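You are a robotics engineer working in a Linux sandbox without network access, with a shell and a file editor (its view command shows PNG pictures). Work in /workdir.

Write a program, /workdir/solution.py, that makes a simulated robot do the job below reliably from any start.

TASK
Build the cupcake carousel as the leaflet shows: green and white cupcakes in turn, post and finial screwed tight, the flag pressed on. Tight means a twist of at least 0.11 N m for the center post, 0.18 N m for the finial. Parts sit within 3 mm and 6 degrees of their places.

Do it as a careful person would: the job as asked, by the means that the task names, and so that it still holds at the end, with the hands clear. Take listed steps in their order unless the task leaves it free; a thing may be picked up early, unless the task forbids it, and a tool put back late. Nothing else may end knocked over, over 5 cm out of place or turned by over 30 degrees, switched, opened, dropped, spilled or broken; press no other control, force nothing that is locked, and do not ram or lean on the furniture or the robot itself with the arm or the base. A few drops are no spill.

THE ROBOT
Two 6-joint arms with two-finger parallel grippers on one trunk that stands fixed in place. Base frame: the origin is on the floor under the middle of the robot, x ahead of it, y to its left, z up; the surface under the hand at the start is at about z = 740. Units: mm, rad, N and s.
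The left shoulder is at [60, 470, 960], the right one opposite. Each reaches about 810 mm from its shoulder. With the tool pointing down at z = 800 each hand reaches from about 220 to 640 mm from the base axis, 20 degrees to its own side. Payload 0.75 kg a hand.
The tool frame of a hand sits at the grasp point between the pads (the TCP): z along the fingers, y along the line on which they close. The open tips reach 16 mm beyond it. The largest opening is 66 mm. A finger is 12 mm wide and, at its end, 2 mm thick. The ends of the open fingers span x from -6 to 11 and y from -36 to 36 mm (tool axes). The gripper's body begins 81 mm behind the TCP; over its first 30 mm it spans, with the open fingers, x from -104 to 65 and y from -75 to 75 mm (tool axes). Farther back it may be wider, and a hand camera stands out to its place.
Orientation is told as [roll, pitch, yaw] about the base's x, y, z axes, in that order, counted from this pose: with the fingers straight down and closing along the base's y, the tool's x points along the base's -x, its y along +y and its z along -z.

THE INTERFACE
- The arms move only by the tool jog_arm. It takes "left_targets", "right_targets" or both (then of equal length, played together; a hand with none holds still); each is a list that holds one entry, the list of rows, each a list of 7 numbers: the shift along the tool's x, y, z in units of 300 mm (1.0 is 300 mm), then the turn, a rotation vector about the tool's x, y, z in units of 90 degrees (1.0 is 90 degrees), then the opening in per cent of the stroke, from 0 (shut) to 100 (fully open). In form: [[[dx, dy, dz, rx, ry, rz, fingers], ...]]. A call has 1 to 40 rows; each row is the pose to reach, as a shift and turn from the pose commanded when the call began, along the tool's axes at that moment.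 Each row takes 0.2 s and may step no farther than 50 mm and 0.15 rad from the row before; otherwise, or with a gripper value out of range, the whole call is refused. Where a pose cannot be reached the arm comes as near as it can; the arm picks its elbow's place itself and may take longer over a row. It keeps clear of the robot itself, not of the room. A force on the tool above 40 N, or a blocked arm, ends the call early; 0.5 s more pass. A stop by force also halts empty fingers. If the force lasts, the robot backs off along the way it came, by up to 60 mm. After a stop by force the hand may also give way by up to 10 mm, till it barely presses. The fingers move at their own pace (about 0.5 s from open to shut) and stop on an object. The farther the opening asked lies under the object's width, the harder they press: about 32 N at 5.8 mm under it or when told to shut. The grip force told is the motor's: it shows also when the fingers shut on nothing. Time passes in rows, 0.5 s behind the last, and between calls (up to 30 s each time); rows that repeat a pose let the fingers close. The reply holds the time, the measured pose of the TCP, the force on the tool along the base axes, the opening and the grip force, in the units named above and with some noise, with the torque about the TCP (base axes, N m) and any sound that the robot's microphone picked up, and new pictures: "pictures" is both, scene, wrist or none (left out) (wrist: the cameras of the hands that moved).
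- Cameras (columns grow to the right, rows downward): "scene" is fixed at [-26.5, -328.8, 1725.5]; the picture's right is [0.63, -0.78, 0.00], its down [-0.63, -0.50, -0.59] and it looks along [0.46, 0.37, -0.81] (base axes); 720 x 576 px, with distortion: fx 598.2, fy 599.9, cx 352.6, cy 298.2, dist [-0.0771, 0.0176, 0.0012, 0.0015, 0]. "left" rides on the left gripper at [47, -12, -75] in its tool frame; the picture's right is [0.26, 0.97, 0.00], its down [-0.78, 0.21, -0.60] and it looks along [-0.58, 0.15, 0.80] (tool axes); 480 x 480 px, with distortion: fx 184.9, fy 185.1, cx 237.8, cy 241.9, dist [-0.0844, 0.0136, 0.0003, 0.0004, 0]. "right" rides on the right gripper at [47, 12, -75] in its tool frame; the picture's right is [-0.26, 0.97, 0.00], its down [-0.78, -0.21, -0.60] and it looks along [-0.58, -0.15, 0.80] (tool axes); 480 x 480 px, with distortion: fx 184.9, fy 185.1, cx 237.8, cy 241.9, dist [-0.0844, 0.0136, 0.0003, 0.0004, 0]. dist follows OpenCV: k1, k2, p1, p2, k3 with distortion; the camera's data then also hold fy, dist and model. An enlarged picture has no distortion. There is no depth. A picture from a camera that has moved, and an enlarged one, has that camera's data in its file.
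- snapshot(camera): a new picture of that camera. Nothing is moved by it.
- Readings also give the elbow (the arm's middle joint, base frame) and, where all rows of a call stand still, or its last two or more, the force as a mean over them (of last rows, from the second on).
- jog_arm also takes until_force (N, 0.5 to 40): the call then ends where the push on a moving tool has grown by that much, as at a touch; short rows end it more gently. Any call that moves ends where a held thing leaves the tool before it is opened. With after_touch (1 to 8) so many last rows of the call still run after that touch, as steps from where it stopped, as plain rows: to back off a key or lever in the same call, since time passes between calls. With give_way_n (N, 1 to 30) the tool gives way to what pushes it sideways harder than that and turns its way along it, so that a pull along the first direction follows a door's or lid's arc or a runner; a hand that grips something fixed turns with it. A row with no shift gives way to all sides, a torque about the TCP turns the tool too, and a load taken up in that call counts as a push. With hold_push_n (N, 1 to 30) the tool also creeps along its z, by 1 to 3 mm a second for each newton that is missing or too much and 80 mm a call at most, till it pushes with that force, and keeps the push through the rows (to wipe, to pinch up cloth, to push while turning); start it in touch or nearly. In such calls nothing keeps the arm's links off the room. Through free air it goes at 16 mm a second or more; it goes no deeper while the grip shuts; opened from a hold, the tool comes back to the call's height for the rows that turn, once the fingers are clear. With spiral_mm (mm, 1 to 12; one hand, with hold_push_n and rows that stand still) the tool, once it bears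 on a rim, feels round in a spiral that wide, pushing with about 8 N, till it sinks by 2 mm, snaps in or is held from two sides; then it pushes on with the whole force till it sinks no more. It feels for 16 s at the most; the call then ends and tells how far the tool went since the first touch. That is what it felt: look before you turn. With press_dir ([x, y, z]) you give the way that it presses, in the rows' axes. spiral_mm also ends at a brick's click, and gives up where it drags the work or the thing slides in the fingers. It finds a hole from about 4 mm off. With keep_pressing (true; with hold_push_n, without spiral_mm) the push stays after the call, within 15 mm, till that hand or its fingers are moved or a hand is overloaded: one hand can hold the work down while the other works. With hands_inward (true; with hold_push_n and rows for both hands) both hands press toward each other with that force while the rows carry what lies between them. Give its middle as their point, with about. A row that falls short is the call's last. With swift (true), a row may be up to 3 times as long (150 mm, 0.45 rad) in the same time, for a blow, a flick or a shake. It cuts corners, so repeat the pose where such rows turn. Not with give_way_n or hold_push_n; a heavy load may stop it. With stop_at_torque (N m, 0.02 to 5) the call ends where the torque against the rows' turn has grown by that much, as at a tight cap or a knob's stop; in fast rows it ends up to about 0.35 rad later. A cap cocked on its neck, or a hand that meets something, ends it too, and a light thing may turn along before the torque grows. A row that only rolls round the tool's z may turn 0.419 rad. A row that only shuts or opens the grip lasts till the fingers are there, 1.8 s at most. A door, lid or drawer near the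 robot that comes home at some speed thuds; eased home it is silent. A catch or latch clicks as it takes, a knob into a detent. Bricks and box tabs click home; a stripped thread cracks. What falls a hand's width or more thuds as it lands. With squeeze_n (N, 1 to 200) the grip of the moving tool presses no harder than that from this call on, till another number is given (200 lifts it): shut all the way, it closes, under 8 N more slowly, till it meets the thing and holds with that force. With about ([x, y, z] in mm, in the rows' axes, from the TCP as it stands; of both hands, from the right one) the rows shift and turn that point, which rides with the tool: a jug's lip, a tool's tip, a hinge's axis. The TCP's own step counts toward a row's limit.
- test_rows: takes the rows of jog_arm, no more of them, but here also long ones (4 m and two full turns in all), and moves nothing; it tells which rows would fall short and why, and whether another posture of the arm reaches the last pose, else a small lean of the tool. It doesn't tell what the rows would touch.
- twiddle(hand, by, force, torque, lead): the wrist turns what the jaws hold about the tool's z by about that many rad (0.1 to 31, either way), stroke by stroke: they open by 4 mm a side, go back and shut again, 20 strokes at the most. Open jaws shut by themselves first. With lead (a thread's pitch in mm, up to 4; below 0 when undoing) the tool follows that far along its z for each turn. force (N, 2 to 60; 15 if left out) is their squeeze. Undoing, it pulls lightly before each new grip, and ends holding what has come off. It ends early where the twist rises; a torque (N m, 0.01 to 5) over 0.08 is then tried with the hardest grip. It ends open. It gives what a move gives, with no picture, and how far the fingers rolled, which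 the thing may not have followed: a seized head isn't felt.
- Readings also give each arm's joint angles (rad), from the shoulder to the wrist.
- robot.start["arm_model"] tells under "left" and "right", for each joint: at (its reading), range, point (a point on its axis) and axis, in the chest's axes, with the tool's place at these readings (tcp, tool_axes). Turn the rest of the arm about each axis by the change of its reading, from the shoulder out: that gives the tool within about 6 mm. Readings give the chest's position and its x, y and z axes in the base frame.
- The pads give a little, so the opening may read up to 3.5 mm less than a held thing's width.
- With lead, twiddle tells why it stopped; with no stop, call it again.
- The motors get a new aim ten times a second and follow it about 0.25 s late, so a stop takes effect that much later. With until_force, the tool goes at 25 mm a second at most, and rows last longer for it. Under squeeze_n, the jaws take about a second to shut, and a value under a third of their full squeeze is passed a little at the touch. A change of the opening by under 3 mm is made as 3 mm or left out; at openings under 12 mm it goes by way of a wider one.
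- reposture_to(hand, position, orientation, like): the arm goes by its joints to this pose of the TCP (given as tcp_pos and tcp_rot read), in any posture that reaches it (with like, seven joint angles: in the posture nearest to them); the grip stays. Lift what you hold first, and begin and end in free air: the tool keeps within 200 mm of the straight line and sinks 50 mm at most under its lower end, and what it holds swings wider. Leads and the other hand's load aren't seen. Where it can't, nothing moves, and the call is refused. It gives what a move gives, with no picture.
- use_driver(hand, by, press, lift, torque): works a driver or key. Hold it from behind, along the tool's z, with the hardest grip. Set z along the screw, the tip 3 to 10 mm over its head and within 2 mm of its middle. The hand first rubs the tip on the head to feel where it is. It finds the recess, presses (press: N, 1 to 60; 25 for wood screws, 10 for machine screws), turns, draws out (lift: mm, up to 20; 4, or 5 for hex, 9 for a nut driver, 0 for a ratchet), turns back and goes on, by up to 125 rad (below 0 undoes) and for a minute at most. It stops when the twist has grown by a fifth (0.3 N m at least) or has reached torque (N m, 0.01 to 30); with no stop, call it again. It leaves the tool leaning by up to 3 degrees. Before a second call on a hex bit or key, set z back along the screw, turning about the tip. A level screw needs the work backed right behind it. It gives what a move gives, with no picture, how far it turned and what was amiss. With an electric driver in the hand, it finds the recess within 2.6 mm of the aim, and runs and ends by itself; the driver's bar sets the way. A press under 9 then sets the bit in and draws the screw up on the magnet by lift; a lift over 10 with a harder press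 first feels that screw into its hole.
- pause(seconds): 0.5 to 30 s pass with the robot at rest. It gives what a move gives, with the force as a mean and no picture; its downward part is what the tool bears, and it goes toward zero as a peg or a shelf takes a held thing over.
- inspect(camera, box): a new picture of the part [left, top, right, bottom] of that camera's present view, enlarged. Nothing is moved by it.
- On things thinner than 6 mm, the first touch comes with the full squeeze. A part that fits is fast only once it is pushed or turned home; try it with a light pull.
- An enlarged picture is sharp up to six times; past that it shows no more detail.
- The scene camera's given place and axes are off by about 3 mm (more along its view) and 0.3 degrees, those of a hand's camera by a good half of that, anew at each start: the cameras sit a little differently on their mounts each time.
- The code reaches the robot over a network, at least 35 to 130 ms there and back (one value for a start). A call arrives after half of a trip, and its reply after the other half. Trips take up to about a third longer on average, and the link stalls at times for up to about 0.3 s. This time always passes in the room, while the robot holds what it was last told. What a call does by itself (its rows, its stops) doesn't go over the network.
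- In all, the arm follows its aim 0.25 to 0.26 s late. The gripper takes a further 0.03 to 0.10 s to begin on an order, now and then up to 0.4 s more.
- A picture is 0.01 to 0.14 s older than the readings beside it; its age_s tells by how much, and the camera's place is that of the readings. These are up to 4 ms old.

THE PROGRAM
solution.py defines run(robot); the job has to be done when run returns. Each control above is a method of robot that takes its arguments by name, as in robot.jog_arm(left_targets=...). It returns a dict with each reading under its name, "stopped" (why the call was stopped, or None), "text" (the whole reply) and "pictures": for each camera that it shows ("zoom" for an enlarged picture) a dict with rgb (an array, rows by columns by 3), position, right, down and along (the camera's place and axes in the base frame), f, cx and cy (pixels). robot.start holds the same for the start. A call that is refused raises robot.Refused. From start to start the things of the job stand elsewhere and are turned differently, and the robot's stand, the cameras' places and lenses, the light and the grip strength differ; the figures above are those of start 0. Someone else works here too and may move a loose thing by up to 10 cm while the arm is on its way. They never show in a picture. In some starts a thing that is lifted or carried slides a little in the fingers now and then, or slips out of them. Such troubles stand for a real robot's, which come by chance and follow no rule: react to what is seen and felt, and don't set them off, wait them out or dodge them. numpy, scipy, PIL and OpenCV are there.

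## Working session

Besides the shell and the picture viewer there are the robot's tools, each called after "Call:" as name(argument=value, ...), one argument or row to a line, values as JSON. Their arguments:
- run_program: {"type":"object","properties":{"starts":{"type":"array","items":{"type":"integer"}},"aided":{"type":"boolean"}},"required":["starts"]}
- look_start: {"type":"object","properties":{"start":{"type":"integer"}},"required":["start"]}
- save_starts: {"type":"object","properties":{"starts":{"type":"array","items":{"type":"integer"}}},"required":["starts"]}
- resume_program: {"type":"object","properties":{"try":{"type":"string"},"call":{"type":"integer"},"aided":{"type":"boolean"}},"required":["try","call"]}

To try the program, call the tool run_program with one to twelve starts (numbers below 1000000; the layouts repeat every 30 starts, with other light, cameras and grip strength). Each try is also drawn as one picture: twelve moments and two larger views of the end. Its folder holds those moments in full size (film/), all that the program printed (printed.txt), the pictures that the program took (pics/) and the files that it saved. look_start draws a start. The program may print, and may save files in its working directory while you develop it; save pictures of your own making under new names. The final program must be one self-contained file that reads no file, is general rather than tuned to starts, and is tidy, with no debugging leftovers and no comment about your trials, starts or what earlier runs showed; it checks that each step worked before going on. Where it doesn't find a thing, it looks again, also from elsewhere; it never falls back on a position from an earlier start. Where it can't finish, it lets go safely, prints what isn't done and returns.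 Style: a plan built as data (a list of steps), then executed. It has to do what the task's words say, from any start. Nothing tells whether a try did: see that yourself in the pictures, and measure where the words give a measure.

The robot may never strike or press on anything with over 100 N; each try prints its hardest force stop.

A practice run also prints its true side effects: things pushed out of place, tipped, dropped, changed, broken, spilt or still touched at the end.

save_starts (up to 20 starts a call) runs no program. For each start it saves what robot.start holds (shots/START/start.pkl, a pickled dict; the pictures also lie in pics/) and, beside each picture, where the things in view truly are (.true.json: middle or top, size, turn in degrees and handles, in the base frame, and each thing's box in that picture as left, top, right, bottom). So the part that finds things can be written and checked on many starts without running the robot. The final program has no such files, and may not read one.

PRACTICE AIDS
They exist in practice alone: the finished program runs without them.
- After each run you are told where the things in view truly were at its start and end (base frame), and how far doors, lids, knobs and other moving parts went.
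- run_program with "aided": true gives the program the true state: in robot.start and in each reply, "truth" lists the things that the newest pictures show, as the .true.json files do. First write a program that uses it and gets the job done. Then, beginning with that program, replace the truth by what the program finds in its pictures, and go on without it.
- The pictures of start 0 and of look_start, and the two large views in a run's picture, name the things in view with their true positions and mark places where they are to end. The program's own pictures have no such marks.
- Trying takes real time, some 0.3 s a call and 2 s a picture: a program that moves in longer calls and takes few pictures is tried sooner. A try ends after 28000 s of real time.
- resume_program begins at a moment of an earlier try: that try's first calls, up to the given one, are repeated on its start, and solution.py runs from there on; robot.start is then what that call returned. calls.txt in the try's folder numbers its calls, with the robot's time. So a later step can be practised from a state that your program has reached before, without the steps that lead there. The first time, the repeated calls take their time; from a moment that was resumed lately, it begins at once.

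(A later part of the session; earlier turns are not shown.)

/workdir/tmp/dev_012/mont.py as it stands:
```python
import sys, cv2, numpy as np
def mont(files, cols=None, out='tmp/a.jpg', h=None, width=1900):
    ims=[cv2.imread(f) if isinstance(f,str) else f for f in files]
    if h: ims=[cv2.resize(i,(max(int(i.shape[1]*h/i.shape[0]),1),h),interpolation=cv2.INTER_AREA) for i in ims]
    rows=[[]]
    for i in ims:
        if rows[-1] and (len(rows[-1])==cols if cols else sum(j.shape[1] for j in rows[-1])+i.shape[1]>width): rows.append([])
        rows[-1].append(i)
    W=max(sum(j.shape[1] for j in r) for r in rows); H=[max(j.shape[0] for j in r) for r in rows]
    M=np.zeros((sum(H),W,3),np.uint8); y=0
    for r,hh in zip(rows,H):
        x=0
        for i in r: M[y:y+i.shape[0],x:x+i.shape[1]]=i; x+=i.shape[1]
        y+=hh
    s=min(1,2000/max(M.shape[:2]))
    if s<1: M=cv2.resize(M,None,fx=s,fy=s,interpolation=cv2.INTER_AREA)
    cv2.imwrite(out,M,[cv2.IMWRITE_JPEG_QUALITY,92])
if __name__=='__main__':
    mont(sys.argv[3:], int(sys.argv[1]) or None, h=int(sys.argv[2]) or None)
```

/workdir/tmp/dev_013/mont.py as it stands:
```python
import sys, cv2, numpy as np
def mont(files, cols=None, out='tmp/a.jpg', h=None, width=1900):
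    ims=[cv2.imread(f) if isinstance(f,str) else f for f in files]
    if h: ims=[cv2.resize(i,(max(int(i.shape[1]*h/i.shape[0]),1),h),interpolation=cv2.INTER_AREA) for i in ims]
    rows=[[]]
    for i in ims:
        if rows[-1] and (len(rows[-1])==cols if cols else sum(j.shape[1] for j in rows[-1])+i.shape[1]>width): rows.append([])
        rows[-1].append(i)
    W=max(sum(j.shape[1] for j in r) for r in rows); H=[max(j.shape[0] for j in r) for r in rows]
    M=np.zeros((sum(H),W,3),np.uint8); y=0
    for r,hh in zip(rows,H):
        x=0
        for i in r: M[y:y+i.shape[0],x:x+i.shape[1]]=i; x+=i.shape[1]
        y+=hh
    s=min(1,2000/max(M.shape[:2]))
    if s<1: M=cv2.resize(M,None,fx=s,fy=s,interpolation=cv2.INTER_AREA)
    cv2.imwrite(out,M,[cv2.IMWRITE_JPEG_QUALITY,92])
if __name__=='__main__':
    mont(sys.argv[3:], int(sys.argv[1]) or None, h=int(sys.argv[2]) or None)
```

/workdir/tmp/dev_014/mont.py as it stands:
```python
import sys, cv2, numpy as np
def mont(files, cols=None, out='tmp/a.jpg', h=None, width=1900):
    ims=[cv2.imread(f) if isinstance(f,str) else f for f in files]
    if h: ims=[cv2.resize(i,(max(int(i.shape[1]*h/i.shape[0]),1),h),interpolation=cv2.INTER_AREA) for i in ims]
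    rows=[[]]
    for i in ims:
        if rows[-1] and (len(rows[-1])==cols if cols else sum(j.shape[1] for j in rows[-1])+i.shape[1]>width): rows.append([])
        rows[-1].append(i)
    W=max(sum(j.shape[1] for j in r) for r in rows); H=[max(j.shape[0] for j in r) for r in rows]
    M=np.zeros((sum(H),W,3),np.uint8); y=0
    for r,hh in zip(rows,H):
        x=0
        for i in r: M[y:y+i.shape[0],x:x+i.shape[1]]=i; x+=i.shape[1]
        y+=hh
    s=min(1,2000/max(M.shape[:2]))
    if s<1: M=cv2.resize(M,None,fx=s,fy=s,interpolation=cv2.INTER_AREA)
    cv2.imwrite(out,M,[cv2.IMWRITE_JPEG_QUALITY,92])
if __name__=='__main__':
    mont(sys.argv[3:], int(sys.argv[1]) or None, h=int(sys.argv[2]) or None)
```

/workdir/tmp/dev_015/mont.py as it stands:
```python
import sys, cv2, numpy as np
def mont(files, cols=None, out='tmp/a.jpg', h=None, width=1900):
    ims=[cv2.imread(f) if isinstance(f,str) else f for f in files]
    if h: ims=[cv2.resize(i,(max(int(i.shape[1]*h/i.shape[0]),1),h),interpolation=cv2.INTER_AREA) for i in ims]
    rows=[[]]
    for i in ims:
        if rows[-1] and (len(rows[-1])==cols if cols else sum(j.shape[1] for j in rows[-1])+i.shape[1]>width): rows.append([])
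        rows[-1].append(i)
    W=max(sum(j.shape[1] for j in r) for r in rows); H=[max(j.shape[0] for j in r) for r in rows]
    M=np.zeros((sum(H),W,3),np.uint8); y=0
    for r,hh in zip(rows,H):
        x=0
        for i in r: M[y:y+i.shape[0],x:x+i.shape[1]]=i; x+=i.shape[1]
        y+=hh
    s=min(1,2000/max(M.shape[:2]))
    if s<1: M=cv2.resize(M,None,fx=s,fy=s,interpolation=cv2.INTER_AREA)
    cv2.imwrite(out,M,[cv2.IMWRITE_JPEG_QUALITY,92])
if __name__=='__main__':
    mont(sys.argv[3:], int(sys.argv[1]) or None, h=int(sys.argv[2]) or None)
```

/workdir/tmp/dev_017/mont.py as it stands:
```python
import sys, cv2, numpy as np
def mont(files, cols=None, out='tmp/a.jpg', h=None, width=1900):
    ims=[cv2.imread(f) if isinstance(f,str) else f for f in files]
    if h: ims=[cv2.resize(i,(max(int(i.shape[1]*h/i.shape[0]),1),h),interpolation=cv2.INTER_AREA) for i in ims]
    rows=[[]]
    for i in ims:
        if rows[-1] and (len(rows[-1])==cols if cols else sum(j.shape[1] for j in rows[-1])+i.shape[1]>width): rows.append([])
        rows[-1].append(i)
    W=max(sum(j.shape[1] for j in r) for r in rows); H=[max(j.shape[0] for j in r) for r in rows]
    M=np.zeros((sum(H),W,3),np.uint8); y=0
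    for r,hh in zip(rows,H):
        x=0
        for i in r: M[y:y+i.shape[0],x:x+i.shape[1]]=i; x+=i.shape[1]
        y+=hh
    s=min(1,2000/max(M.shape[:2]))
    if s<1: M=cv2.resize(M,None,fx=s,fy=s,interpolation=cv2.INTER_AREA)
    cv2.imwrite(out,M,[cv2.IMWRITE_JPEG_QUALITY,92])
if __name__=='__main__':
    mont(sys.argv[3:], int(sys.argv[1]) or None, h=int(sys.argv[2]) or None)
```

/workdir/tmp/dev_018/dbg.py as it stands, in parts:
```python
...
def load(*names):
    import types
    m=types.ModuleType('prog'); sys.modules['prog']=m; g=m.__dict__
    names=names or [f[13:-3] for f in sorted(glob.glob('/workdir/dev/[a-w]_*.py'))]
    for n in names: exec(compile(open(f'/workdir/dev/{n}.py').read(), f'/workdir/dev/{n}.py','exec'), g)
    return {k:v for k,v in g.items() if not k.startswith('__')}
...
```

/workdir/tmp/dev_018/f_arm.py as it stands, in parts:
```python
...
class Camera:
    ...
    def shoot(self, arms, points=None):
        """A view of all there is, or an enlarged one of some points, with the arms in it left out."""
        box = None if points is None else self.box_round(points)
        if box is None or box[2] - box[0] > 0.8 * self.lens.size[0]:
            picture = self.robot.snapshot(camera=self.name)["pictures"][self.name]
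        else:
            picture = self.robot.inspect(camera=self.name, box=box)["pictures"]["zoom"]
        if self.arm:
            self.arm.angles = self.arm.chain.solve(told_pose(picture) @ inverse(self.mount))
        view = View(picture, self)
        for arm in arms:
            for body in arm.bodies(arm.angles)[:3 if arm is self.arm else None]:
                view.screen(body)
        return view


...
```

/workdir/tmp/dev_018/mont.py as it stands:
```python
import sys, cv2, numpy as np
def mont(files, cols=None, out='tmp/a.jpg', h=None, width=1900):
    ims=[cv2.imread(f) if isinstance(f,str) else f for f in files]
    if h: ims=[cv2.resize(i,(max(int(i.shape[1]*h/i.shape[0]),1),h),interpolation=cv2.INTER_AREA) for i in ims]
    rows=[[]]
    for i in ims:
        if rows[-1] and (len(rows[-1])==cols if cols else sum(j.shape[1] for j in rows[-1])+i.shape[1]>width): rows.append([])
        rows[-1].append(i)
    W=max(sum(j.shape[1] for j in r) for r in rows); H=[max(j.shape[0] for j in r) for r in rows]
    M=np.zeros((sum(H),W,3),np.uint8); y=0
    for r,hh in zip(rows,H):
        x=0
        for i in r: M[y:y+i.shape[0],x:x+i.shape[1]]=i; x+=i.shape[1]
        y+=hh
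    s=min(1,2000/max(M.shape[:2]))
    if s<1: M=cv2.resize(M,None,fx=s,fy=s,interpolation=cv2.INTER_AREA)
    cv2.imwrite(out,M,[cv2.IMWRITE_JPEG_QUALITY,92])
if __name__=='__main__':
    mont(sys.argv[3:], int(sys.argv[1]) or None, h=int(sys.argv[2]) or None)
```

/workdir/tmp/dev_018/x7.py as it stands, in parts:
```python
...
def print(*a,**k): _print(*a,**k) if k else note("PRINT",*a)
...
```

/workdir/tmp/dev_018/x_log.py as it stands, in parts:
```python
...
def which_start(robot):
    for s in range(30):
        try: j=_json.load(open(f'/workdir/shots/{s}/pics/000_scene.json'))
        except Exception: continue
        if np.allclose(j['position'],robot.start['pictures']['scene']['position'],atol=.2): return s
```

```bash
cd /workdir && cat dev/h_eyes.py; cat dev/d_parts.py
```

```text
# ---------------------------------------------------------------- looking

TABLE_AREA = ((200, -650), (850, 760))
BASE_AREA = ((300, -250), (720, 350))
WALL_FROM_BASE = 780.0
WOOD_COLOUR = np.array([1.37, 1.0, 0.745])
SEEN = 0.3  # the least agreement of an outline with the picture
SWINGS = (0, 10, -10, 22, -22, 40, -40)  # degrees by which a part may have swung between the pads


def disc(middle, radius):
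    return middle + radius * level(np.arange(12) * 30 * DEG)


def padded(points, margin):
    return (points[:, None] + margin * STAR).reshape(-1, 3)


def acquire(view, part, reach):
    """Turns a view so that a part's outline falls on the part, if it is within so many rad."""
    outline = Outline(view, part.kind.shape, inverse(view.pose) @ part.pose)
    if len(outline.points) < 50:
        return 0.0
    right, down = outline.best_slide(reach * view.focal[0]) / view.focal
    middle = carry(inverse(view.pose), part.pose[:3, 3])
    view.change[3:] += change_of(frame(rotation=swing(unit(middle / middle[2] + [right, down, 0]), unit(middle))))[3:]
    return agreement(fit([view], [part], [view.freedom(8, 0.06)], (10, 6, 3))[:, 0])


class Eyes:
    """Finds the parts and keeps track of them."""

    def __init__(self, robot, room):
        self.room, self.arms = room, room.arms
        self.scene, self.base = Camera(robot, "scene"), None
        self.phantoms = collections.defaultdict(list)  # by kind, the parts that turned out not to be there
        for arm in self.arms:
            outwards = -np.sign(arm.chain.shoulder[1]) * np.array([0, -20, -38, -55, -75]) * DEG
            angles = arm.solve(frame(arm.chain.shoulder + 190 * level(outwards) + 60 * Z, tool_axes(outwards, 0.0)))
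            angles = angles[room.clearance(arm, angles, solids=room.solids()) > 20]
            arm.parking = max(angles, key=lambda angles: self.table_in_sight(arm, angles) - abs(angles[0]))

    def table_in_sight(self, arm, angles):
        lens = self.scene.lens
        image = lens.open.copy()
        for body in arm.bodies(angles):
            lens.mask(body, image)
        places = np.array(list(itertools.product(range(280, 700, 40), range(-480, 600, 40), [TABLE])))
        return lens.sees(lens.project(places), image) @ (0.1 + (length(places - [490, 50, TABLE]) < 180))

    def sights(self, arm, target, count, heights=(985, 1045)):
        """Joint angles, as unlike each other as may be, from which a hand's camera sees a point."""
        angles = np.array([arm.sight(target, bearing * DEG, lean * DEG, height) for height in heights
                           for bearing in range(-45, 46, 15) for lean in (-25, -12, 0, 10, 20, 32)])
        angles = angles[(arm.chain.leeway(angles) > 0.15) & (self.room.clearance(arm, angles, FULL_GAP) > 18)]
        away = length(arm.pose_at(angles)[:, :3, 3] - target)
        angles, chosen = angles[away < away.min(initial=np.inf) + 220], []
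        while len(chosen) < min(count, len(angles)):
            spread = length(angles[:, None] - np.array(chosen)).min(1) if chosen else -away[away < away.min() + 220]
            chosen.append(angles[spread.argmax()])
        return chosen

    def look_from(self, arm, angles):
        """Takes an empty hand to these joint angles and gets its fingers out of its camera's view."""
        if angles is not arm.angles:
            self.room.go(arm, angles)
        if arm.gap < FULL_GAP - 6:
            arm.set_fingers(FULL_GAP)

    def tour(self, arm, goals, close_up=None):
        """Views from each of these joint angles; the arm ends parked."""
        views = []
        while goals:
            goal = goals.pop(int(np.argmin(arm.chain.travel(arm.angles, np.array(goals)))))
            with contextlib.suppress(Trouble):
                self.look_from(arm, goal)
                views.append(arm.camera.shoot(self.arms))
                if close_up is not None and views[-1].sharpness(close_up.mean(0)):
                    views.append(arm.camera.shoot(self.arms, close_up))
        self.room.go(arm, arm.parking)
        return views

    def scene_views(self):
        corners = np.array(list(itertools.product((230, 700), (-220, 220), (TABLE, TABLE + 110))))
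        return [self.scene.shoot(self.arms, corners + y * Y) for y in (-280, 60, 400)]

    def side_sights(self, arm, count):
        return self.sights(arm, np.array([460, 100 + 0.72 * arm.chain.shoulder[1], TABLE]), count)

    def find_base(self):
        """Looks for the base with the scene camera, then with each hand."""
        middle = np.array([490, 50, TABLE])
        for arm in (None, *self.arms):
            views = (self.tour(arm, self.sights(arm, middle, 2)) if arm
                     else [self.scene.shoot(self.arms, disc(middle, 330))])
            for view in views:
                for score, base in find([view], BASE, 1, [], BASE_AREA):
                    if score > SEEN:
                        return base
        raise Trouble("the base is nowhere to be seen")

    def calibrate(self):
        """Finds the base, and from many views of it the errors of the arms and cameras. Returns the views."""
        self.room.fixtures = np.array([(450, 0, TABLE, *Z, 700, 205)], float)
        for arm in self.arms:
            self.room.go(arm, arm.parking)
        base = self.base = self.find_base()
        middle = base.pose[:3, 3]
        self.room.wall = max(middle[1] + WALL_FROM_BASE, self.room.wall)
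        views = [*self.scene_views(), self.scene.shoot(self.arms, disc(middle, 130))]
        for arm in self.arms:
            views += self.tour(arm, self.sights(arm, middle, 6) + self.side_sights(arm, 3), disc(middle, 165))
        unknowns, good = [base.freedom(20, spin=0.1), (self.scene.errors, [3, 3, 5, 0.005, 0.005, 0.005])], []
        for camera in (self.scene, *(arm.camera for arm in self.arms)):
            own = [view for view in views if view.camera is camera]
            scores = np.array([acquire(view, base, 0.17 if camera.arm else 0.03) for view in own])
            fitting = [view for view, score in zip(own, scores) if score > max(0.6 * scores.max(), SEEN)]
            if camera.arm and len(fitting) < 4:
                raise Trouble(f"the {camera.name} camera does not make out the base")
            for view in set(own) - set(fitting):
                view.change[:] = 0
            self.take_tint(camera, fitting, own)
            good += fitting
        for arm in self.arms:
            unknowns += [(arm.errors, [0.02] * 5 + [0.05, 3, 3, 2, 0.004, 0.004, 0.004]),
                         (arm.camera.errors, [1.8, 1.8, 2.5, 0.003, 0.003, 0.003])]
        fit(good, [base], unknowns + [view.freedom(0.3, 0.001) for view in good], (6, 4, 2))
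        far = heading(middle - self.arms[0].chain.shoulder) - heading(base.pose[:3, 0])
        base.ride_on(None, base.pose @ spun(far - wrap(far, BASE.period)))
        base.done, self.room.parts = True, [base]
        self.room.fixtures = np.zeros((0, 8))
        return [view for view in views if view.distortion.any() or view.camera is self.scene]

    def take_tint(self, camera, fitting, views):
        """Takes a camera's colour cast from the table around the base."""
        points = np.vstack([disc(self.base.pose[:3, 3] - 20 * Z, radius) for radius in (130, 142, 154)])
        colours = np.vstack([WOOD_COLOUR * 100] + [view.sample(view.rgb, pixels)[view.sees(pixels)] + 1
                                                   for view in fitting for pixels in [view.project(points)]])
        camera.tint = np.median(colours / colours[:, 1:2], 0) / WOOD_COLOUR
        for view in views:
            view.maps.clear()

    def take_stock(self, views):
        """Finds all loose parts anew, first those that plainly stand as they wait. Returns whether all are plain."""
        room, plain = self.room, True
        room.parts = [part for part in room.parts if part.done or part.parent]
        for strays, kind in itertools.product((False, True), STOCK):
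            found, count = [], room.missing(kind)
            for rank, rests in enumerate([None, *stray_poses(kind)] if strays else [None]):
                if sum(score > PLAIN for score, _ in found) < count:
                    found += [(score - 0.02 * rank, part)
                              for score, part in find(views, kind, count, room.parts, TABLE_AREA, rests)]
            for score, part in apart(found, room.parts):
                likely = strays and score > 0.8 * SEEN and part.gap_to(self.phantoms[kind]) > 0
                if room.missing(kind) and (score > PLAIN or likely):
                    room.parts.append(part)
                    plain &= score > 0.85 * PLAIN
            for view in views:
                view.maps.clear()
        self.note_fixtures()
        return plain and not any(map(room.missing, STOCK))

    def note_fixtures(self):
        """Infers the rack, the board, the leaflet and the free table from the parts."""
        room, middle = self.room, self.base.pose[:3, 3] * [1, 1, 0]
        loose = [part for part in room.parts if not part.done and part.parent is None]
        standing = [part for part in loose if slant(part.pose) < 0.3]
        fixtures = [(*part.pose[:2, 3], 750, *Z, 25, 10) for part in standing if part.kind is POLE]
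        board = np.array([part.pose[:2, 3] for part in standing if part.kind in (POST, FLAG)])
        if len(board) and length(board[0] - board[-1]) < 170:
            fixtures += [(*place, 742, *Z, 23, 5) for place in np.linspace(board[0], board[-1], 6)]
        if not len(room.free_spots):
            places = np.array([part.pose[:3, 3] for part in [self.base, *loose]])[:, :2]
            leaflet = middle + [(290, y, TABLE + 110) for y in range(-150, 301, 50)]
            fixtures += [(*place, *Z, 55, 130) for place in leaflet if length(places - place[:2]).min() > 95]
            border = cv2.convexHull(np.float32(np.vstack([places, disc(middle, 165)[:, :2]])))
            room.free_spots = np.array([(x, y, TABLE) for x in range(200, 700, 20) for y in range(-500, 600, 20)
                                        if cv2.pointPolygonTest(border, (x, y), False) > 0])
        room.fixtures = np.unique(np.vstack([room.fixtures, *fixtures]).round(), axis=0)

    def follow_base(self, views):
        """Finds the base again if it has been moved."""
        base = self.base
        unknowns = [base.freedom(4, spin=0.04)] + [view.freedom(1.5, 0.004) for view in views]
        if agreement(fit(views, [base], unknowns, (8, 4, 2), self.room.parts)[:, 0]) < SEEN:
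            for score, found in find(views, BASE, 1, [], BASE_AREA):
                if score > SEEN:
                    spin = heading(found.pose[:3, 0]) - heading(base.pose[:3, 0])
                    base.ride_on(None, found.pose @ spun(wrap(spin, BASE.period) - spin))
        base.keep_change()

    def survey(self, views=()):
        """Finds all loose parts, looking from more places while any is missing or in doubt."""
        views = list(views)
        for count in (2, 5):
            if views and self.take_stock(views):
                return
            for arm in self.arms:
                if not arm.load:
                    goals = self.side_sights(arm, count)[-3:] + self.sights(arm, self.base.pose[:3, 3], count)[-2:]
                    views += self.tour(arm, goals)
            views = views[-14:] + self.scene_views()
            self.follow_base(views)
        self.take_stock(views)

    def forget(self, part):
        self.room.parts.remove(part)
        self.phantoms[part.kind].append(part)
        raise Lost(f"the {part.kind.name} is not where it was")

    def look_closely(self, part):
        """Finds out just how a part rests, and whether it is there at all."""
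        arm, match = self.room.nearest_arm(part), 0.0
        for goal in self.sights(arm, part.middle, 3, part.middle[2] + np.array([145, 230])):
            self.look_from(arm, goal)
            match = max(match, self.check_part(arm, part, part.parent is None))
            if match > 2.2 * SEEN:
                return
        if match < 1.4 * SEEN:
            self.forget(part)

    def look_on(self, seat, kind):
        """Looks whether a missing part stands on a seat."""
        part = Part(kind, raised(seat.pose, seat.slack))
        part.ride_on(seat.parent)
        self.room.parts.append(part)
        with contextlib.suppress(Lost):
            self.look_closely(part)
            if seat.beside(part) > 7:
                self.forget(part)

    def check_part(self, arm, part, unsure=False):
        """Corrects a resting part's pose by what a hand's camera sees of it; if unsure, it may rest in any way."""
        views = [arm.camera.shoot(self.arms, padded(part.hull(), 14))]
        start, kind = part.pose, part.kind
        outline = Outline(views[0], kind.shape, inverse(views[0].pose) @ start)
        guesses = [start]
        if len(outline.points):
            right, down = outline.best_slide(11 * np.median(outline.scale)) / np.median(outline.scale)
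            shift, sight = views[0].pose[:3, :3] @ [right, down, 0], unit(part.middle - views[0].pose[:3, 3])
            guesses.append(frame(shift - sight * shift[2] / min(sight[2], -0.4)) @ start)
        if unsure:
            views.append(self.scene.shoot(self.arms, padded(part.hull(), 14)))
            rests = np.vstack([lying_poses(kind), standing_poses(kind, kind.stand)])
            places = [carry(guess, kind.shape.middle) * [1, 1, 0] + rise * Z for guess in guesses for rise in (0, 10)]
            guesses += [frame(place) @ rest for place in places for rest in rests]
        loose = [view.freedom(2, 0.001) for view in views[1:]]
        return self.best_of(part, guesses, lambda: fit(views, [part], [part.freedom(6, 2, 0.01), *loose], (5, 2.5, 1.2),
                                                       self.room.parts), 0.75)

    @staticmethod
    def best_of(placed, guesses, fitting, enough, doubt=0.08):
        """Fits from each guess of a pose till one is good enough, and keeps the best. Returns its agreement.

        The second guess has to beat the first by half the doubt, any other by all of it.
        """
        start, results = placed.pose, []
        for guess in guesses:
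            placed.ride_on(placed.parent, guess)
            outlines = fitting()[:, 0]
            results.append((agreement(outlines), sum(len(outline.points) for outline in outlines), placed.pose))
            if results[-1][0] > enough and results[-1][1] >= 0.7 * results[0][1]:
                break
        scores, counts, poses = zip(*results)
        shown = np.minimum(np.array(counts) / (0.7 * max(counts[0], np.median(counts)) + 1), 1)
        best = (scores * shown - doubt * np.minimum(np.arange(len(scores)) / 2, 1)).argmax()
        placed.ride_on(placed.parent, poses[best] if scores[best] > SEEN else start)
        return scores[best]

    def fit_grip(self, arm, views, swings, enough):
        """Finds how a part sits in the fingers; it may have slid in them, or swung by one of these angles."""
        arm.centre_grip()
        part, start = arm.load, arm.grip.pose
        slides = [0 * Z] + [far * way for far in (7, 16) for way in (-Z, start[:3, 2])] + [7 * Z]
        guesses = [frame(slide) @ start @ nudge([0, 0, 0, 0, swung * DEG, 0])
                   for swung in swings for slide in slides[:6 if abs(swung) < 20 else 2]]
        guesses.insert(1, arm.pose)
        unknowns = [(arm.grip.change, [2, 0.7, 2, 0.012, 0.04, 0.015]), part.freedom(0, spin=0.05)]
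        return self.best_of(arm.grip, guesses, lambda: fit(views, [part], unknowns, (5, 2.5, 1.2), self.room.parts),
                            enough, 0.08 if len(views) > 1 else 0.16)

    def check_grip(self, arm):
        return self.fit_grip(arm, [arm.camera.shoot(self.arms, padded(arm.load.hull(), 10))], SWINGS, 0.5)

    def post_watcher(self, arm, angles, target):
        """Sends the other hand to where it sees a point from the side while this arm works at these angles.

        Returns whether there was such a place.
        """
        room, watcher = self.room, self.room.other(arm)
        options = np.array([watcher.angles] + [
            watcher.sight(target, bearing * DEG, lean * DEG, target[2] + rise) for bearing in range(-45, 46, 15)
            for lean, rise in ((0, 150), (15, 110), (15, 170), (30, 70), (30, 120), (42, 50), (42, 85))])
        solids = np.vstack([room.solids([arm.load]), room.bulk(arm, angles, 45), room.bulk(arm, arm.angles, 25)])
        able = (watcher.chain.leeway(options) > 0.1) & (room.clearance(watcher, options, FULL_GAP, solids=solids) > 20)
        eyes = watcher.camera.pose_at(options)
        sight, own = target - eyes[:, :3, 3], target - arm.camera.pose_at(angles[0])[:3, 3]
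        marks = target + 10 * Z + np.array([0 * X, 14 * X, -14 * X, 14 * Y, -14 * Y, 25 * Z])
        rays = marks[:, None] + np.linspace(0.08, 0.8, 25)[:, None] * (eyes[:, None, None, :3, 3] - marks[:, None])
        screens = np.vstack([room.solids([arm.load]), room.bulk(arm, angles[0])])
        hidden = (distances(rays, screens).min((-1, -2)) < 0).mean(1)
        crosswise = np.abs(np.sin(heading(sight) - heading(own)))
        worth = crosswise - 2 * hidden - length(sight) / 700 + 0.6 * unit(sight)[:, 2]
        worth += 0.2 * (np.arange(len(options)) == 0) - 9 * ((unit(sight) * eyes[:, :3, 2]).sum(1) < np.cos(17 * DEG))
        best = np.where(able, worth, -np.inf).argmax()
        if able[best]:
            self.look_from(watcher, options[best] if best else watcher.angles)
        return able[best] and worth[best] > -5

    def check_seat(self, arm, part, seat, enough=0.55):
        """Measures a part, held or not, against the carousel with all cameras. Returns the agreement of each.

        If the part does not agree well enough where it is thought to be, it is looked for nearby.
        """
        arm.centre_grip()
        hull, middle = part.hull(), seat.pose[:3, 3]
        around = np.vstack([disc(middle, 50), disc(middle + seat.depth * Z, 20), padded(hull, 8)])
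        low = around[around[:, 2] < max(hull[:, 2].min(), middle[2] + seat.depth) + 70]
        views = [arm.camera.shoot(self.arms, low)]
        views += [camera.shoot(self.arms, around) for camera in (self.room.other(arm).camera, self.scene)]
        guides = [other for other in self.room.parts
                  if other.done and other.kind in (POST, CANOPY, FINIAL) and other is not part]
        unknowns = [(arm.trim, [1.5, 1.5, 1.5, 0.005, 0.005, 0.005]), self.base.freedom(2, spin=0.02),
                    views[1].freedom(1.5, 0.005), views[2].freedom(0.7, 0.0005)]
        unknowns += [guide.freedom(0.3, 0.5, 0.002, 0.005) for guide in guides]
        unknowns.append((arm.grip.change, [2.5, 0.7, 2.5, 0.012, 0.04, 0.015]) if part is arm.load
                        else part.freedom(3, 4, 0.05, 0.05))
        for again in (True, False):
            outlines = fit(views, [part, self.base, *guides], unknowns, (5, 2.5, 1.2), self.room.parts)
            match = agreement(outlines[:, 0])
            if match > enough or not again:
                break
            if part is arm.load:
                self.fit_grip(arm, views, SWINGS[:1 if match > 0.55 else None], 0.8)
            else:
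                guesses = [*frame(8 * np.array([0 * Z, X, -X, Y, -Y, Z, -Z])) @ part.pose, seat.pose]
                self.best_of(part, guesses,
                             lambda: fit(views, [part], unknowns[-1:], (5, 2.5, 1.2), self.room.parts), 0.6)
        for placed in (self.base, arm.grip, part):
            placed.keep_change()
        return match, agreement(outlines[:, 1:].ravel())


# ---------------------------------------------------------------- the parts (z counts from a part's foot)

TABLE = 740.0
SIXTHS = np.arange(6) * 60 * DEG
SOCKETS, RINGS = 100 * level(SIXTHS), 67 * level(SIXTHS + 30 * DEG)


@dataclass(frozen=True, eq=False)
class Kind:
    name: str
    shape: Shape
    solids: list  # cylinders (x, y, radius, foot, top) that cover it
    probes: list  # points (x, y, z, material) that show its colours
    stand: float = TABLE  # the height of its foot where it waits
    holds: tuple = ()  # heights at which it may be taken, each with how far beyond the TCP that point then lies
    width: float = 0.0  # its width there
    squeeze: float = 200.0
    weight: float = 0.3
    period: float = 0.0  # the turn that maps it on itself; 0 if it is round
    lying: tuple = ()  # the height of its middle and the slant of its axis when it lies on its side
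    play: float = 7.0  # the room left beside each finger when it is taken

    @property
    def soft(self):
        return self.squeeze < 7

    @property
    def slender(self):
        return self.solids[0][2] < 0.15 * max(top for *_, top in self.solids)


def edge(points, material, inside):
    """Marks along a line where a patch of a material ends; inside is a point of that patch."""
    points = np.array(points, float)
    middles, tangents = (points[1:] + points[:-1]) / 2, unit(np.diff(points, axis=0))
    outward = unit(np.cross(tangents, np.cross(middles - inside, tangents)))
    return np.c_[middles, tangents, outward, np.full(len(middles), material)]


def ring(radius, height, material, offset=0.0):
    return [(x, y, height, material) for x, y, _ in radius * level(SIXTHS + offset)]


def canopy_marks():
    marks = []
    for angle, hole in zip(SIXTHS, SOCKETS + 15 * Z):
        marks.append(edge(hole + 4.6 * level(np.linspace(0, 2 * np.pi, 30)), HOLE, hole))
        border = np.linspace(86 * X + 15.3 * Z, 22 * X + 49.6 * Z, 70)
        inside = carry(spun(angle + 30 * DEG), border[35])
        marks += [edge(carry(spun(angle + side * DEG), border), GREEN, inside) for side in (15, 45)]
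    return np.vstack(marks)


def cupcake(name, frosting, cake):
    shape = Shape([(0, 0, WHITE, [(0, 0), (15.2, 0), (20.6, 22), (0, 22)]),
                   (0, 0, cake, [(0, 22), (20.6, 22), (21.1, 24.5), (19.6, 28.5), (14, 32.5), (0, 32.5)]),
                   (0, 0, frosting, [(0, 33), (15.7, 33), (17.2, 36), (15.5, 41), (4, 53), (0, 53)])],
                  roughness=0.7)
    probes = ring(7, 44, frosting) + ring(33, 0, WOOD)[::2]
    return Kind(name, shape, [(0, 0, 21, 0, 34), (0, 0, 16, 34, 53)], probes, holds=((25, 3), (26, 10)),
                width=42, squeeze=2.5, weight=0.2, lying=(20, 103 * DEG))


BASE = Kind(
    "base",
    Shape([(0, 0, WHITE, [(0, -15), (114.6, -15), (114.6, -1.5), (113.1, 0), (0, 0)])]
          + [(x, y, BRASS, [(17, 0), (19.1, 0), (22.85, 8.1), (20.45, 8.1), (17, 0), (19.1, 0)]) for x, y, _ in RINGS]
          + [(x, y, BRASS, [(0, 0), (7.65, 0), (7.65, 17.6), (6.95, 18.3), (0, 18.3)]) for x, y, _ in SOCKETS]),
    [(0, 0, 115, -20, 0)] + [(x, y, 23, 0, 8) for x, y, _ in RINGS] + [(x, y, 8, 0, 18) for x, y, _ in SOCKETS],
    ring(30, 0, WHITE) + ring(104, 0, WHITE, 30 * DEG) + ring(100, 12, BRASS) + ring(87, 5, BRASS, 30 * DEG),
    stand=760, period=60 * DEG)
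POST = Kind(
    "center post",
    Shape([(0, 0, BRASS, [(0, 0), (9.9, 0), (9.9, 153), (5.9, 153), (5.9, 173.5), (4.6, 175), (0, 175)]),
           (0, 0, STEEL, [(0, 175), (4, 175), (4, 182.4), (3.2, 183.2), (0, 183.2)])]),
    [(0, 0, 10, 0, 153), (0, 0, 6, 153, 183)], [(0, 0, z, BRASS) for z in (15, 50, 85, 120, 145, 162)],
    stand=750, holds=((135, 0), (110, 8)), width=20, weight=2.0, lying=(10, 90 * DEG))
DRUM = Kind(
    "drum",
    Shape([(0, 0, GREEN, [(0, 0), (20.8, 0), (20.8, 7), (18.5, 9), (0, 9)]),
           (0, 0, MIRROR, [(0, 9), (19.5, 9), (19.5, 111), (0, 111)]),
           (0, 0, GREEN, [(0, 111), (18.5, 111), (20.8, 113), (20.8, 120), (0, 120)])]),
    [(0, 0, 21, 0, 120)], ring(16, 119, GREEN) + ring(19, 4, GREEN)[::2],
    holds=((95, 0), (60, 4), (110, 8)), width=40, squeeze=20, weight=0.8, lying=(21, 90 * DEG))
GREEN_CUPCAKE, WHITE_CUPCAKE = cupcake("green cupcake", GREEN, CAKE), cupcake("white cupcake", WHITE, DARK)
POLE = Kind(
    "pole",
    Shape([(0, 0, BRASS, [(0, 0), (1, 0), (2.6, 1.3), (3.5, 4), (3.5, 16), (5.65, 16), (5.65, 116), (3.5, 116),
                          (3.5, 128), (2.6, 130.7), (1, 132), (0, 132)])]),
    [(0, 0, 6, 0, 132)], [(0, 0, z, BRASS) for z in (25, 45, 65, 85, 105, 120)],
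    stand=744, holds=((100, 3), (80, 12)), width=11.5, weight=0.5, lying=(6, 90 * DEG))
CANOPY = Kind(
    "canopy",
    Shape([(0, 0, WHITE, [(0, 12), (115.3, 12), (115.3, 15), (88, 15), (17.8, 50), (0, 50)]),
           (0, 0, BRASS, [(0, 50), (17.8, 50), (17.8, 68), (0, 68)])], canopy_marks()),
    [(0, 0, 116, 0, 16), (0, 0, 82, 16, 24), (0, 0, 66, 24, 32), (0, 0, 50, 32, 40), (0, 0, 34, 40, 47),
     (0, 0, 18, 47, 68)],
    [(0, 0, 62, BRASS)] * 2 + ring(68, 25, GREEN, 30 * DEG) + ring(68, 25, WHITE) + ring(105, 15, WHITE, 30 * DEG),
    holds=((61, 8),), width=36, weight=2.0, period=60 * DEG)
FINIAL = Kind(
    "finial",
    Shape([(0, 0, BRASS, [(0, 0), (13.1, 0), (13.1, 8.9), (10.2, 9.4), (10.2, 10.1), (11.9, 11.6), (13.6, 14.7),
                          (13.6, 17.5), (11.6, 22.4), (2.5, 26.6), (2.5, 35), (1.3, 36.8), (0, 36.8)])]),
    [(0, 0, 13.5, 0, 24), (0, 0, 3, 24, 37)], [(0, 0, 12, BRASS)] + ring(8, 5, BRASS)[::2] + ring(8, 17, BRASS)[1::2],
    holds=((16, 6),), width=27, weight=0.6, lying=(13.4, 83 * DEG), play=5.5)
FLAG = Kind(
    "flag",
    Shape([(0, 0, PALE, [(0, 0), (6.5, 0), (6.5, 15), (2.15, 18), (2.15, 54.4), (3, 56.9), (1, 60), (0, 60)])],
          np.vstack([edge(np.linspace((3, 0, z), (37.5, 0, 43), 35), ORANGE, (14, 0, 43)) for z in (33.2, 52.8)]),
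          roughness=0.35),
    [(0, 0, 6.5, 0, 17), (0, 0, 3, 17, 60), (10, 0, 5, 35, 52), (20, 0, 5, 38, 49), (32, 0, 5, 41, 46)],
    [(0, 0, 11, WHITE), (8, 0, 43, ORANGE), (0, 0, 6, WHITE), (16, 0, 43, ORANGE)] + ring(16, 0, WOOD)[::2],
    stand=750, holds=((12, 8), (9, 12)), width=13, weight=0.1, period=2 * np.pi, lying=(6.2, 94 * DEG))
STOCK = {CANOPY: 1, DRUM: 1, POST: 1, POLE: 6, GREEN_CUPCAKE: 3, WHITE_CUPCAKE: 3, FLAG: 1, FINIAL: 1}
```

```bash
cd /workdir && python3 - <<'E'
import glob,re,cv2,sys,json,numpy as np
sys.path.insert(0,'dev')
from mont import mont
fs=sorted(glob.glob('runs/018_start22/pics/*.png'),key=lambda f:int(re.findall(r'/(\d+)_',f)[-1]))
N=lambda f:int(re.findall(r'/(\d+)_',f)[-1])
print([N(f) for f in fs if 660<N(f)<800])
ims=[]
for f in fs:
    if N(f) in (793,794,797,799,829,830,833,835,866,868,899,901):
        im=cv2.imread(f); im=cv2.resize(im,(int(im.shape[1]*400/im.shape[0]),400),interpolation=cv2.INTER_AREA)
        j=json.load(open(f[:-4]+'.json')); print(N(f),j['position'],j['along'])
        cv2.putText(im,f'#{N(f)}',(4,18),0,.55,(0,255,255),2); ims.append(im)
im=cv2.imread('runs/018_start22/film/10_1367s.png'); ims.append(im)
mont(ims,4)
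E
sed -n '640,740p' runs/018_start22/calls.txt | tr '\n' ';' | sed 's/ s / /g; s/jog_arm/j/g; s/inspect/I/g; s/snapshot/S/g'; cat dev/x_watch.py dev/x_log.py dev/x_hook.py | head -150
```

```text
[661, 662, 671, 672, 673, 676, 677, 678, 680, 682, 687, 689, 690, 691, 697, 698, 699, 702, 703, 704, 706, 708, 712, 718, 719, 720, 733, 734, 735, 737, 739, 740, 741, 750, 751, 752, 756, 757, 758, 761, 762, 764, 766, 770, 776, 778, 780, 782, 787, 789, 791, 793, 795, 796, 797, 799]
793 [267.6, -644.0, 1040.3] [0.3837, 0.7453, -0.5453]
797 [143.0, -928.3, 1486.2] [0.3652, 0.7285, -0.5795]
799 [337.1, -130.8, 985.1] [0.2337, -0.0362, -0.9716]
829 [456.7, 173.5, 1064.1] [0.1156, -0.6291, -0.7686]
833 [37.9, 278.6, 1046.1] [0.7289, 0.312, -0.6094]
901 [350.9, 123.5, 1065.7] [0.3895, -0.4788, -0.7868]
640 920.1 I;641 921.7 j;642 922.6 j;643 924.6 j;644 925.6 j;645 926.6 j;646 926.8 I;647 926.9 I;648 927.0 I;649 928.6 j;650 930.7 j;651 930.8 I;652 931.0 I;653 931.1 I;654 936.3 j;655 936.4 I;656 937.6 j;657 937.7 I;658 939.8 j;659 941.6 j;660 943.4 j;661 943.6 I;662 948.4 j;663 949.8 j;664 958.8 j;665 963.2 j;666 963.4 I;667 963.5 I;668 963.6 I;669 966.0 j;670 966.9 j;671 967.7 j;672 968.5 j;673 970.9 j;674 972.0 j;675 972.8 j;676 973.6 j;677 974.5 j;678 976.7 j;679 977.9 j;680 979.0 j;681 979.1 I;682 979.2 I;683 979.4 I;684 983.8 j;685 983.9 I;686 985.7 j;687 985.9 I;688 986.0 I;689 986.1 I;690 988.3 j;691 989.1 j;692 990.0 j;693 990.8 j;694 992.8 j;695 994.4 j;696 995.5 j;697 996.5 j;698 996.6 I;699 996.7 I;700 996.9 I;701 999.0 j;702 1000.8 j;703 1000.9 I;704 1001.0 I;705 1001.3 I;706 1009.1 j;707 1010.5 j;708 1010.6 I;709 1010.8 I;710 1016.3 j;711 1016.4 I;712 1017.8 j;713 1017.9 I;714 1020.0 j;715 1021.8 j;716 1023.6 j;717 1023.7 I;718 1029.7 j;719 1032.7 j;720 1033.5 reposture_to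;721 1035.0 j;722 1037.5 j;723 1037.6 S;724 1040.9 j;725 1041.0 S;726 1044.3 j;727 1044.5 S;728 1049.4 j;729 1049.5 S;730 1053.6 j;731 1056.5 j;732 1058.4 j;733 1058.6 S;734 1063.7 j;735 1063.8 S;736 1066.9 j;737 1067.0 S;738 1073.4 j;739 1073.5 S;740 1079.6 j;import os as _os, signal as _signal, threading as _threading
def watchdog(seconds):
    def ring(*_): raise KeyboardInterrupt('watchdog')
    _signal.signal(_signal.SIGALRM, ring); _signal.alarm(int(seconds))
    t=_threading.Timer(seconds+90, lambda: _os._exit(3)); t.daemon=True; t.start()

# ---- dev only: logging
import pickle as _pickle, time as _time, traceback as _tb, json as _json, glob as _glob
np.set_printoptions(precision=2, suppress=True, linewidth=220)
_T0=_time.time(); _NOTE=open('note.txt','a') if __name__!='prog' else None
class Rec:
    def __init__(s, robot, log=True):
        s.robot=robot; s.start=robot.start; s.Refused=robot.Refused; s.n=0; s.t=0; s.f=open('log.pkl','wb'); s.truth=None; s.shots=None
        s.put('start',{},robot.start); globals()['REC']=s
    def put(s,name,kw,rep):
        r=dict(rep)
        if r.get('pictures'): r['pictures']={c:{k:v for k,v in p.items() if k!='rgb'} for c,p in r['pictures'].items()}
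        if r.get('truth'): s.truth=r['truth']
        s.t=r.get('time_s',s.t)
        _pickle.dump(dict(n=s.n,name=name,kw=kw,rep=r,aims=[(a.aim,a.push) for a in globals().get('ARMS',[])]),s.f); s.f.flush()
    def __getattr__(s,name):
        def call(**kw):
            s.n+=1
            try: rep=getattr(s.robot,name)(**kw)
            except s.Refused as e:
                note('REFUSED',name,e); s.put(name,kw,dict(refused=str(e))); raise
            s.put(name,kw,rep)
            if s.shots is not None: s.shots+=list((rep.get('pictures') or {}).items())
            odd=[l for l in rep.get('text','').split('\n') if any(w in l.lower() for w in('sound','hear','click','thud','crack','slid','stopp'))]
            if odd or rep.get('stopped'): note('TEXT',rep.get('stopped'),[l[:200] for l in odd])
            return rep
        return call
def note(*a):
    r=globals().get('REC')
    print('[%d %.0fs r%.0f c%.0f]'%(r.n if r else 0,r.t if r else 0,_time.time()-_T0,_time.process_time()),*a,file=_NOTE,flush=True)
def which_start(robot):
    for s in range(30):
        try: j=_json.load(open(f'/workdir/shots/{s}/pics/000_scene.json'))
        except Exception: continue
        if np.allclose(j['position'],robot.start['pictures']['scene']['position'],atol=.2): return s

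# ---- dev only: hooks
LAST={}
def _draw(outlines,h=300):
    v=outlines[0].view; im=(v.rgb[...,::-1]*(0.7+0.3*v.open[...,None])).astype(np.uint8).copy()
    for o in outlines:
        for p,m,w,s in zip(o.pixels,o.misses,o.weight,o.noise):
            cv2.circle(im,tuple(int(x) for x in p*16),16,(0,0,255) if w<0.3 else (255,0,0) if abs(m)<2*s else (0,255,255),-1,cv2.LINE_AA,4)
    return cv2.resize(im,(im.shape[1]*480//im.shape[0],480),interpolation=cv2.INTER_AREA)
_fit=fit
def fit(views,parts,*a,**k):
    O=_fit(views,parts,*a,**k)
    if len(views)<=3:
        sc=agreement(O[:,0])
        if sc>=LAST.get('best',-1) or len(parts)>1: LAST.update(best=sc,O=O)
    return O
def _fmt(x):
    if isinstance(x,Arm): return x.side
    if isinstance(x,Part): return x.kind.name
    if isinstance(x,Kind): return x.name
    if callable(x): return ''
    if isinstance(x,Step): return x.kind.name+str(PLAN.index(x))
    if isinstance(x,Seat): return 'seat%s'%(x.pose[:3,3].round())
    if isinstance(x,np.ndarray) and x.shape==(4,4): return 'T%s lean%.0f'%(x[:3,3].round(1),np.arccos(-x[2,2])/DEG*np.sign(-x[2,0]))
    if isinstance(x,tuple): return '('+' '.join(_fmt(y) for y in x)+')'
    if isinstance(x,(float,np.floating)): return '%.2f'%x
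    if isinstance(x,list): return '[%d]'%len(x) if not x or not isinstance(x[0],float) else str(np.round(x,2))
    if isinstance(x,np.ndarray) and x.ndim==3: return '%dx'%len(x)+_fmt(x[0])
    return str(x)
def hook(cls,name,after=None,pic=False,quiet=False,before=False):
    f=getattr(cls,name); static=isinstance(cls.__dict__[name],staticmethod)
    def g(self,*a,**k):
        if pic: LAST.clear()
        if before: note('>>',name,*[_fmt(x) for x in a])
        try: r=f(*a,**k) if static else f(self,*a,**k)
        except Trouble as e: note(name,*[_fmt(x) for x in a],'RAISES',e); raise
        if not quiet: note(name,*[_fmt(x) for x in a],'->',_fmt(r),after(self,*a) if after else '')
        if pic and 'O' in LAST: cv2.imwrite('v%04d_%s.jpg'%(REC.n,name[6:]),np.hstack([_draw(o) for o in LAST['O']]),[cv2.IMWRITE_JPEG_QUALITY,85]); LAST.clear()
        return r
    setattr(cls,name,g)
def _rel(seat,part): 
    return 'off%s tilt%s'%((part.pose[:3,3]-seat.pose[:3,3]).round(1),(part.pose[:2,2]/DEG).round(1))
def _truth(part):
    m=carry(part.pose,part.kind.shape.middle); t=min(REC.truth or [dict(centre=[0,0,0],name='')],key=lambda t:length(m-t['centre']))
    return 'mid%s true %s%s'%(m.round(1),t['name'][-6:],(t['centre']-m).round())
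def _grip(arm):
    c=change_of(inverse(arm.pose)@arm.grip.pose); return 'grip%s%s gap%.1f'%(c[:3].round(1),(c[3:]/DEG).round(1),arm.gap)
SEAT=[None]
hook(Eyes,'check_part',lambda s,a,p,u=0:_truth(p)+' slant%.0f'%(slant(p.pose)/DEG),True)
hook(Eyes,'check_grip',lambda s,a:_grip(a),True)
hook(Eyes,'check_seat',lambda s,a,p,st,n=0:_rel(st,p)+' '+_grip(a)+' trim%s base%s '%((a.trim*[1,1,1,57,57,57]).round(1),s.base.pose[:2,3].round(1))+_truth(p),True)
hook(Eyes,'take_stock',lambda s,v:[(p.kind.name[:3],*p.pose[:2,3].round().astype(int).tolist()) for p in s.room.parts])
hook(Eyes,'calibrate',lambda s:s.base.pose[:3,3]); hook(Room,'choose'); hook(Room,'placing'); hook(Room,'go',quiet=True)
hook(Hands,'best_press'); hook(Eyes,'post_watcher',quiet=True); hook(Hands,'shut_on',quiet=False,after=lambda s,a,p,w=0:'gap %.1f force %.1f'%(a.gap,a.reply[a.side+'_finger_force'])); hook(Hands,'press',lambda s,a,f,e=0:(_rel(SEAT[0],a.load) if a.load else 'tcp%s gap%.1f'%(a.pose[:3,3].round(1),a.gap))+' push%.0f F%s %s'%(a.push,a.reply[a.side+'_wrist_force'],a.heard[-60:]))
hook(Arm,'send',quiet=True); hook(Arm,'home_in'); hook(Hands,'put',quiet=True); hook(Hands,'best_stroke'); hook(Hands,'draw_rack',before=True); hook(Eyes,'look_closely')
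hook(Builder,'attempt',before=True,quiet=True); hook(Builder,'mend',before=True,quiet=True); hook(Eyes,'survey',before=True)
_line=Arm.line_to
def line_to(self,*poses,**k):
    r=_line(self,*poses,**k)
    if self.load and SEAT[0] and length(self.load.pose[:2,3]-SEAT[0].pose[:2,3])<15:
        note('  line err',(self.pose[:3,3]-poses[-1][:3,3]).round(1),_rel(SEAT[0],self.load),'F',self.reply[self.side+'_wrist_force'],)
    return r
Arm.line_to=line_to
_hover=Hands.hover
def hover(self,arm,seat): SEAT[0]=seat; return _hover(self,arm,seat)
Hands.hover=hover
_stroke=Hands.stroke
def stroke(self,arm,part,seat,grips,readings):
    n=len(readings)
    try: r=_stroke(self,arm,part,seat,grips,readings); return r
    finally: note('stroke',(np.array(readings[n:])*100).round().astype(int).tolist())
Hands.stroke=stroke
def _state():
    P=B.room.parts; ref=lambda q: None if q is None else P.index(q) if q in P else 'left' if q is ARMS[0].grip else 'right'
    return dict(arms=[dict(angles=a.angles,errors=a.errors.copy(),trim=a.trim.copy(),gap=a.gap,grip=(a.grip.offset,a.grip.change.copy()),load=ref(a.load)) for a in ARMS],
        cams=[(c.errors.copy(),c.tint) for c in (ARMS[0].camera,ARMS[1].camera,B.eyes.scene)],
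        parts=[(p.kind.name,p.offset,p.change.copy(),ref(p.parent),p.done) for p in P],squash=[p.squash for p in P])
def dumper(name):
    f=getattr(Eyes,name)
    def g(self,arm,*a):
        part=a[0] if a else arm.load
        if part.kind not in (FLAG,GREEN_CUPCAKE,WHITE_CUPCAKE) or part.kind.soft and name=='check_part' or part not in B.room.parts: return f(self,arm,*a)
        d=dict(name=name,arm=arm.side,part=B.room.parts.index(part),before=_state(),args=[(x.offset,B.room.parts.index(x.parent),x.fitting.lips) if isinstance(x,Seat) else x for x in a[1:]]); REC.shots=[]
        r=f(self,arm,*a); d.update(after=_state(),result=r,shots=[(k,{**p,'rgb':cv2.imencode('.png',np.uint8(p['rgb']))[1]}) for k,p in REC.shots]); REC.shots=None
        _pickle.dump(d,open('s%04d.pkl'%REC.n,'wb')); return r
    setattr(Eyes,name,g)
for _n in ('check_part','check_grip','check_seat'): dumper(_n)
```

```bash
cd /workdir && python3 - <<'E'
import glob,re,cv2,sys,json,numpy as np
sys.path.insert(0,'dev')
from mont import mont
fs=sorted(glob.glob('runs/018_start22/pics/*.png'),key=lambda f:int(re.findall(r'/(\d+)_',f)[-1]))
N=lambda f:int(re.findall(r'/(\d+)_',f)[-1])
print([N(f) for f in fs if 740<N(f)])
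# picture numbers are offset from call numbers: show the hand camera's enlargements of the last part
ims=[]
for f in fs:
    j=json.load(open(f[:-4]+'.json'))
    if N(f)>735 and 'zoom' in f and j['position'][2]<1300:
        im=cv2.imread(f); im=cv2.resize(im,(int(im.shape[1]*400/im.shape[0]),400),interpolation=cv2.INTER_AREA)
        print(N(f),j['position'],j['along'],j['right'])
        cv2.putText(im,f'#{N(f)}',(4,18),0,.55,(0,255,255),2); ims.append(im)
im=cv2.imread('runs/018_start22/film/10_1367s.png'); ims.append(im)
mont(ims,5)
E
```

```text
[741, 750, 751, 752, 756, 757, 758, 761, 762, 764, 766, 770, 776, 778, 780, 782, 787, 789, 791, 793, 795, 796, 797, 799, 800, 802, 804, 806, 808, 812, 814, 816, 818, 820, 821, 822, 824, 825, 827, 829, 831, 833, 836, 838, 841, 843, 845, 846, 847, 849, 850, 853, 855, 863, 865, 867, 869, 874, 876, 878, 880, 882, 883, 884, 886, 887, 890, 892, 898, 901, 903, 905, 909, 911, 913, 915, 917, 918, 919, 921, 922, 924, 926, 932, 935, 937, 939, 943, 945, 947, 949, 951, 952, 953, 955, 956, 958, 960, 967, 969, 971, 973, 978, 980, 982, 984, 986, 987, 988, 990, 991, 993, 995, 1002, 1005, 1007, 1009, 1013, 1015, 1017, 1019, 1021, 1022, 1023, 1025, 1026]
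737 [525.9, -46.0, 1055.9] [-0.3709, -0.0105, -0.9286] [0.2247, -0.9713, -0.0787]
739 [521.1, -51.9, 1061.0] [-0.328, 0.0363, -0.944] [0.2984, -0.9441, -0.1399]
740 [329.1, 433.0, 1010.9] [0.3823, -0.9081, -0.171] [0.8938, 0.4103, -0.1812]
750 [520.0, -50.9, 1019.7] [-0.3208, 0.0123, -0.947] [0.331, -0.9354, -0.1243]
751 [329.1, 433.1, 1011.1] [0.3824, -0.9081, -0.1704] [0.8939, 0.4102, -0.1806]
756 [507.9, -58.5, 1063.0] [-0.3175, 0.0117, -0.9482] [0.3321, -0.9353, -0.1228]
757 [329.1, 433.1, 1011.1] [0.3825, -0.9081, -0.1702] [0.894, 0.4103, -0.1803]
761 [297.2, -155.9, 983.0] [0.2216, 0.1002, -0.97] [-0.7595, 0.6416, -0.1072]
764 [363.3, -148.1, 896.1] [-0.3559, 0.2441, -0.9021] [-0.4919, -0.8697, -0.0412]
766 [368.1, -148.8, 886.7] [-0.3881, 0.2495, -0.8872] [-0.497, -0.8674, -0.0265]
770 [376.1, -153.1, 872.5] [-0.3999, 0.2555, -0.8802] [-0.5014, -0.865, -0.0232]
799 [337.1, -130.8, 985.1] [0.2337, -0.0362, -0.9716] [-0.2643, 0.9593, -0.0993]
824 [345.8, -173.5, 984.1] [0.2047, 0.1448, -0.968] [-0.862, 0.4951, -0.1083]
849 [334.6, -143.9, 986.0] [0.2407, 0.027, -0.9702] [-0.5057, 0.8566, -0.1017]
853 [342.4, -118.3, 886.1] [0.2487, -0.3851, -0.8887] [0.8297, -0.3888, 0.4006]
855 [341.5, -122.1, 876.7] [0.2551, -0.3523, -0.9004] [0.8345, -0.3902, 0.3892]
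886 [336.3, -144.6, 985.3] [0.2402, 0.0271, -0.9704] [-0.5021, 0.859, -0.1003]
890 [342.6, -117.3, 886.2] [0.2546, -0.382, -0.8884] [0.8291, -0.3868, 0.4038]
892 [340.8, -121.5, 876.3] [0.258, -0.356, -0.8981] [0.8315, -0.3916, 0.394]
921 [338.2, -158.3, 983.6] [0.2247, 0.0891, -0.9703] [-0.7081, 0.699, -0.0998]
924 [337.2, -83.4, 873.9] [0.2406, -0.6056, -0.7586] [0.7194, -0.4134, 0.5582]
926 [337.2, -83.8, 863.4] [0.2517, -0.6018, -0.7579] [0.7241, -0.4026, 0.5601]
955 [335.3, -145.3, 985.9] [0.2383, 0.0251, -0.9708] [-0.5018, 0.8591, -0.1009]
958 [341.2, -117.6, 886.7] [0.2487, -0.3882, -0.8874] [0.8309, -0.3854, 0.4014]
960 [341.8, -122.5, 875.9] [0.2547, -0.3536, -0.9] [0.8325, -0.3933, 0.3902]
990 [344.2, -172.6, 983.0] [0.201, 0.1459, -0.9686] [-0.8644, 0.4917, -0.1054]
993 [337.5, -82.3, 873.3] [0.2393, -0.6094, -0.7558] [0.7235, -0.4073, 0.5574]
995 [337.3, -83.0, 862.8] [0.2466, -0.6077, -0.7549] [0.7248, -0.4014, 0.5599]
1025 [354.3, -184.2, 983.8] [0.1606, 0.1929, -0.968] [-0.9622, 0.249, -0.11]
```

View /workdir/tmp/a.jpg

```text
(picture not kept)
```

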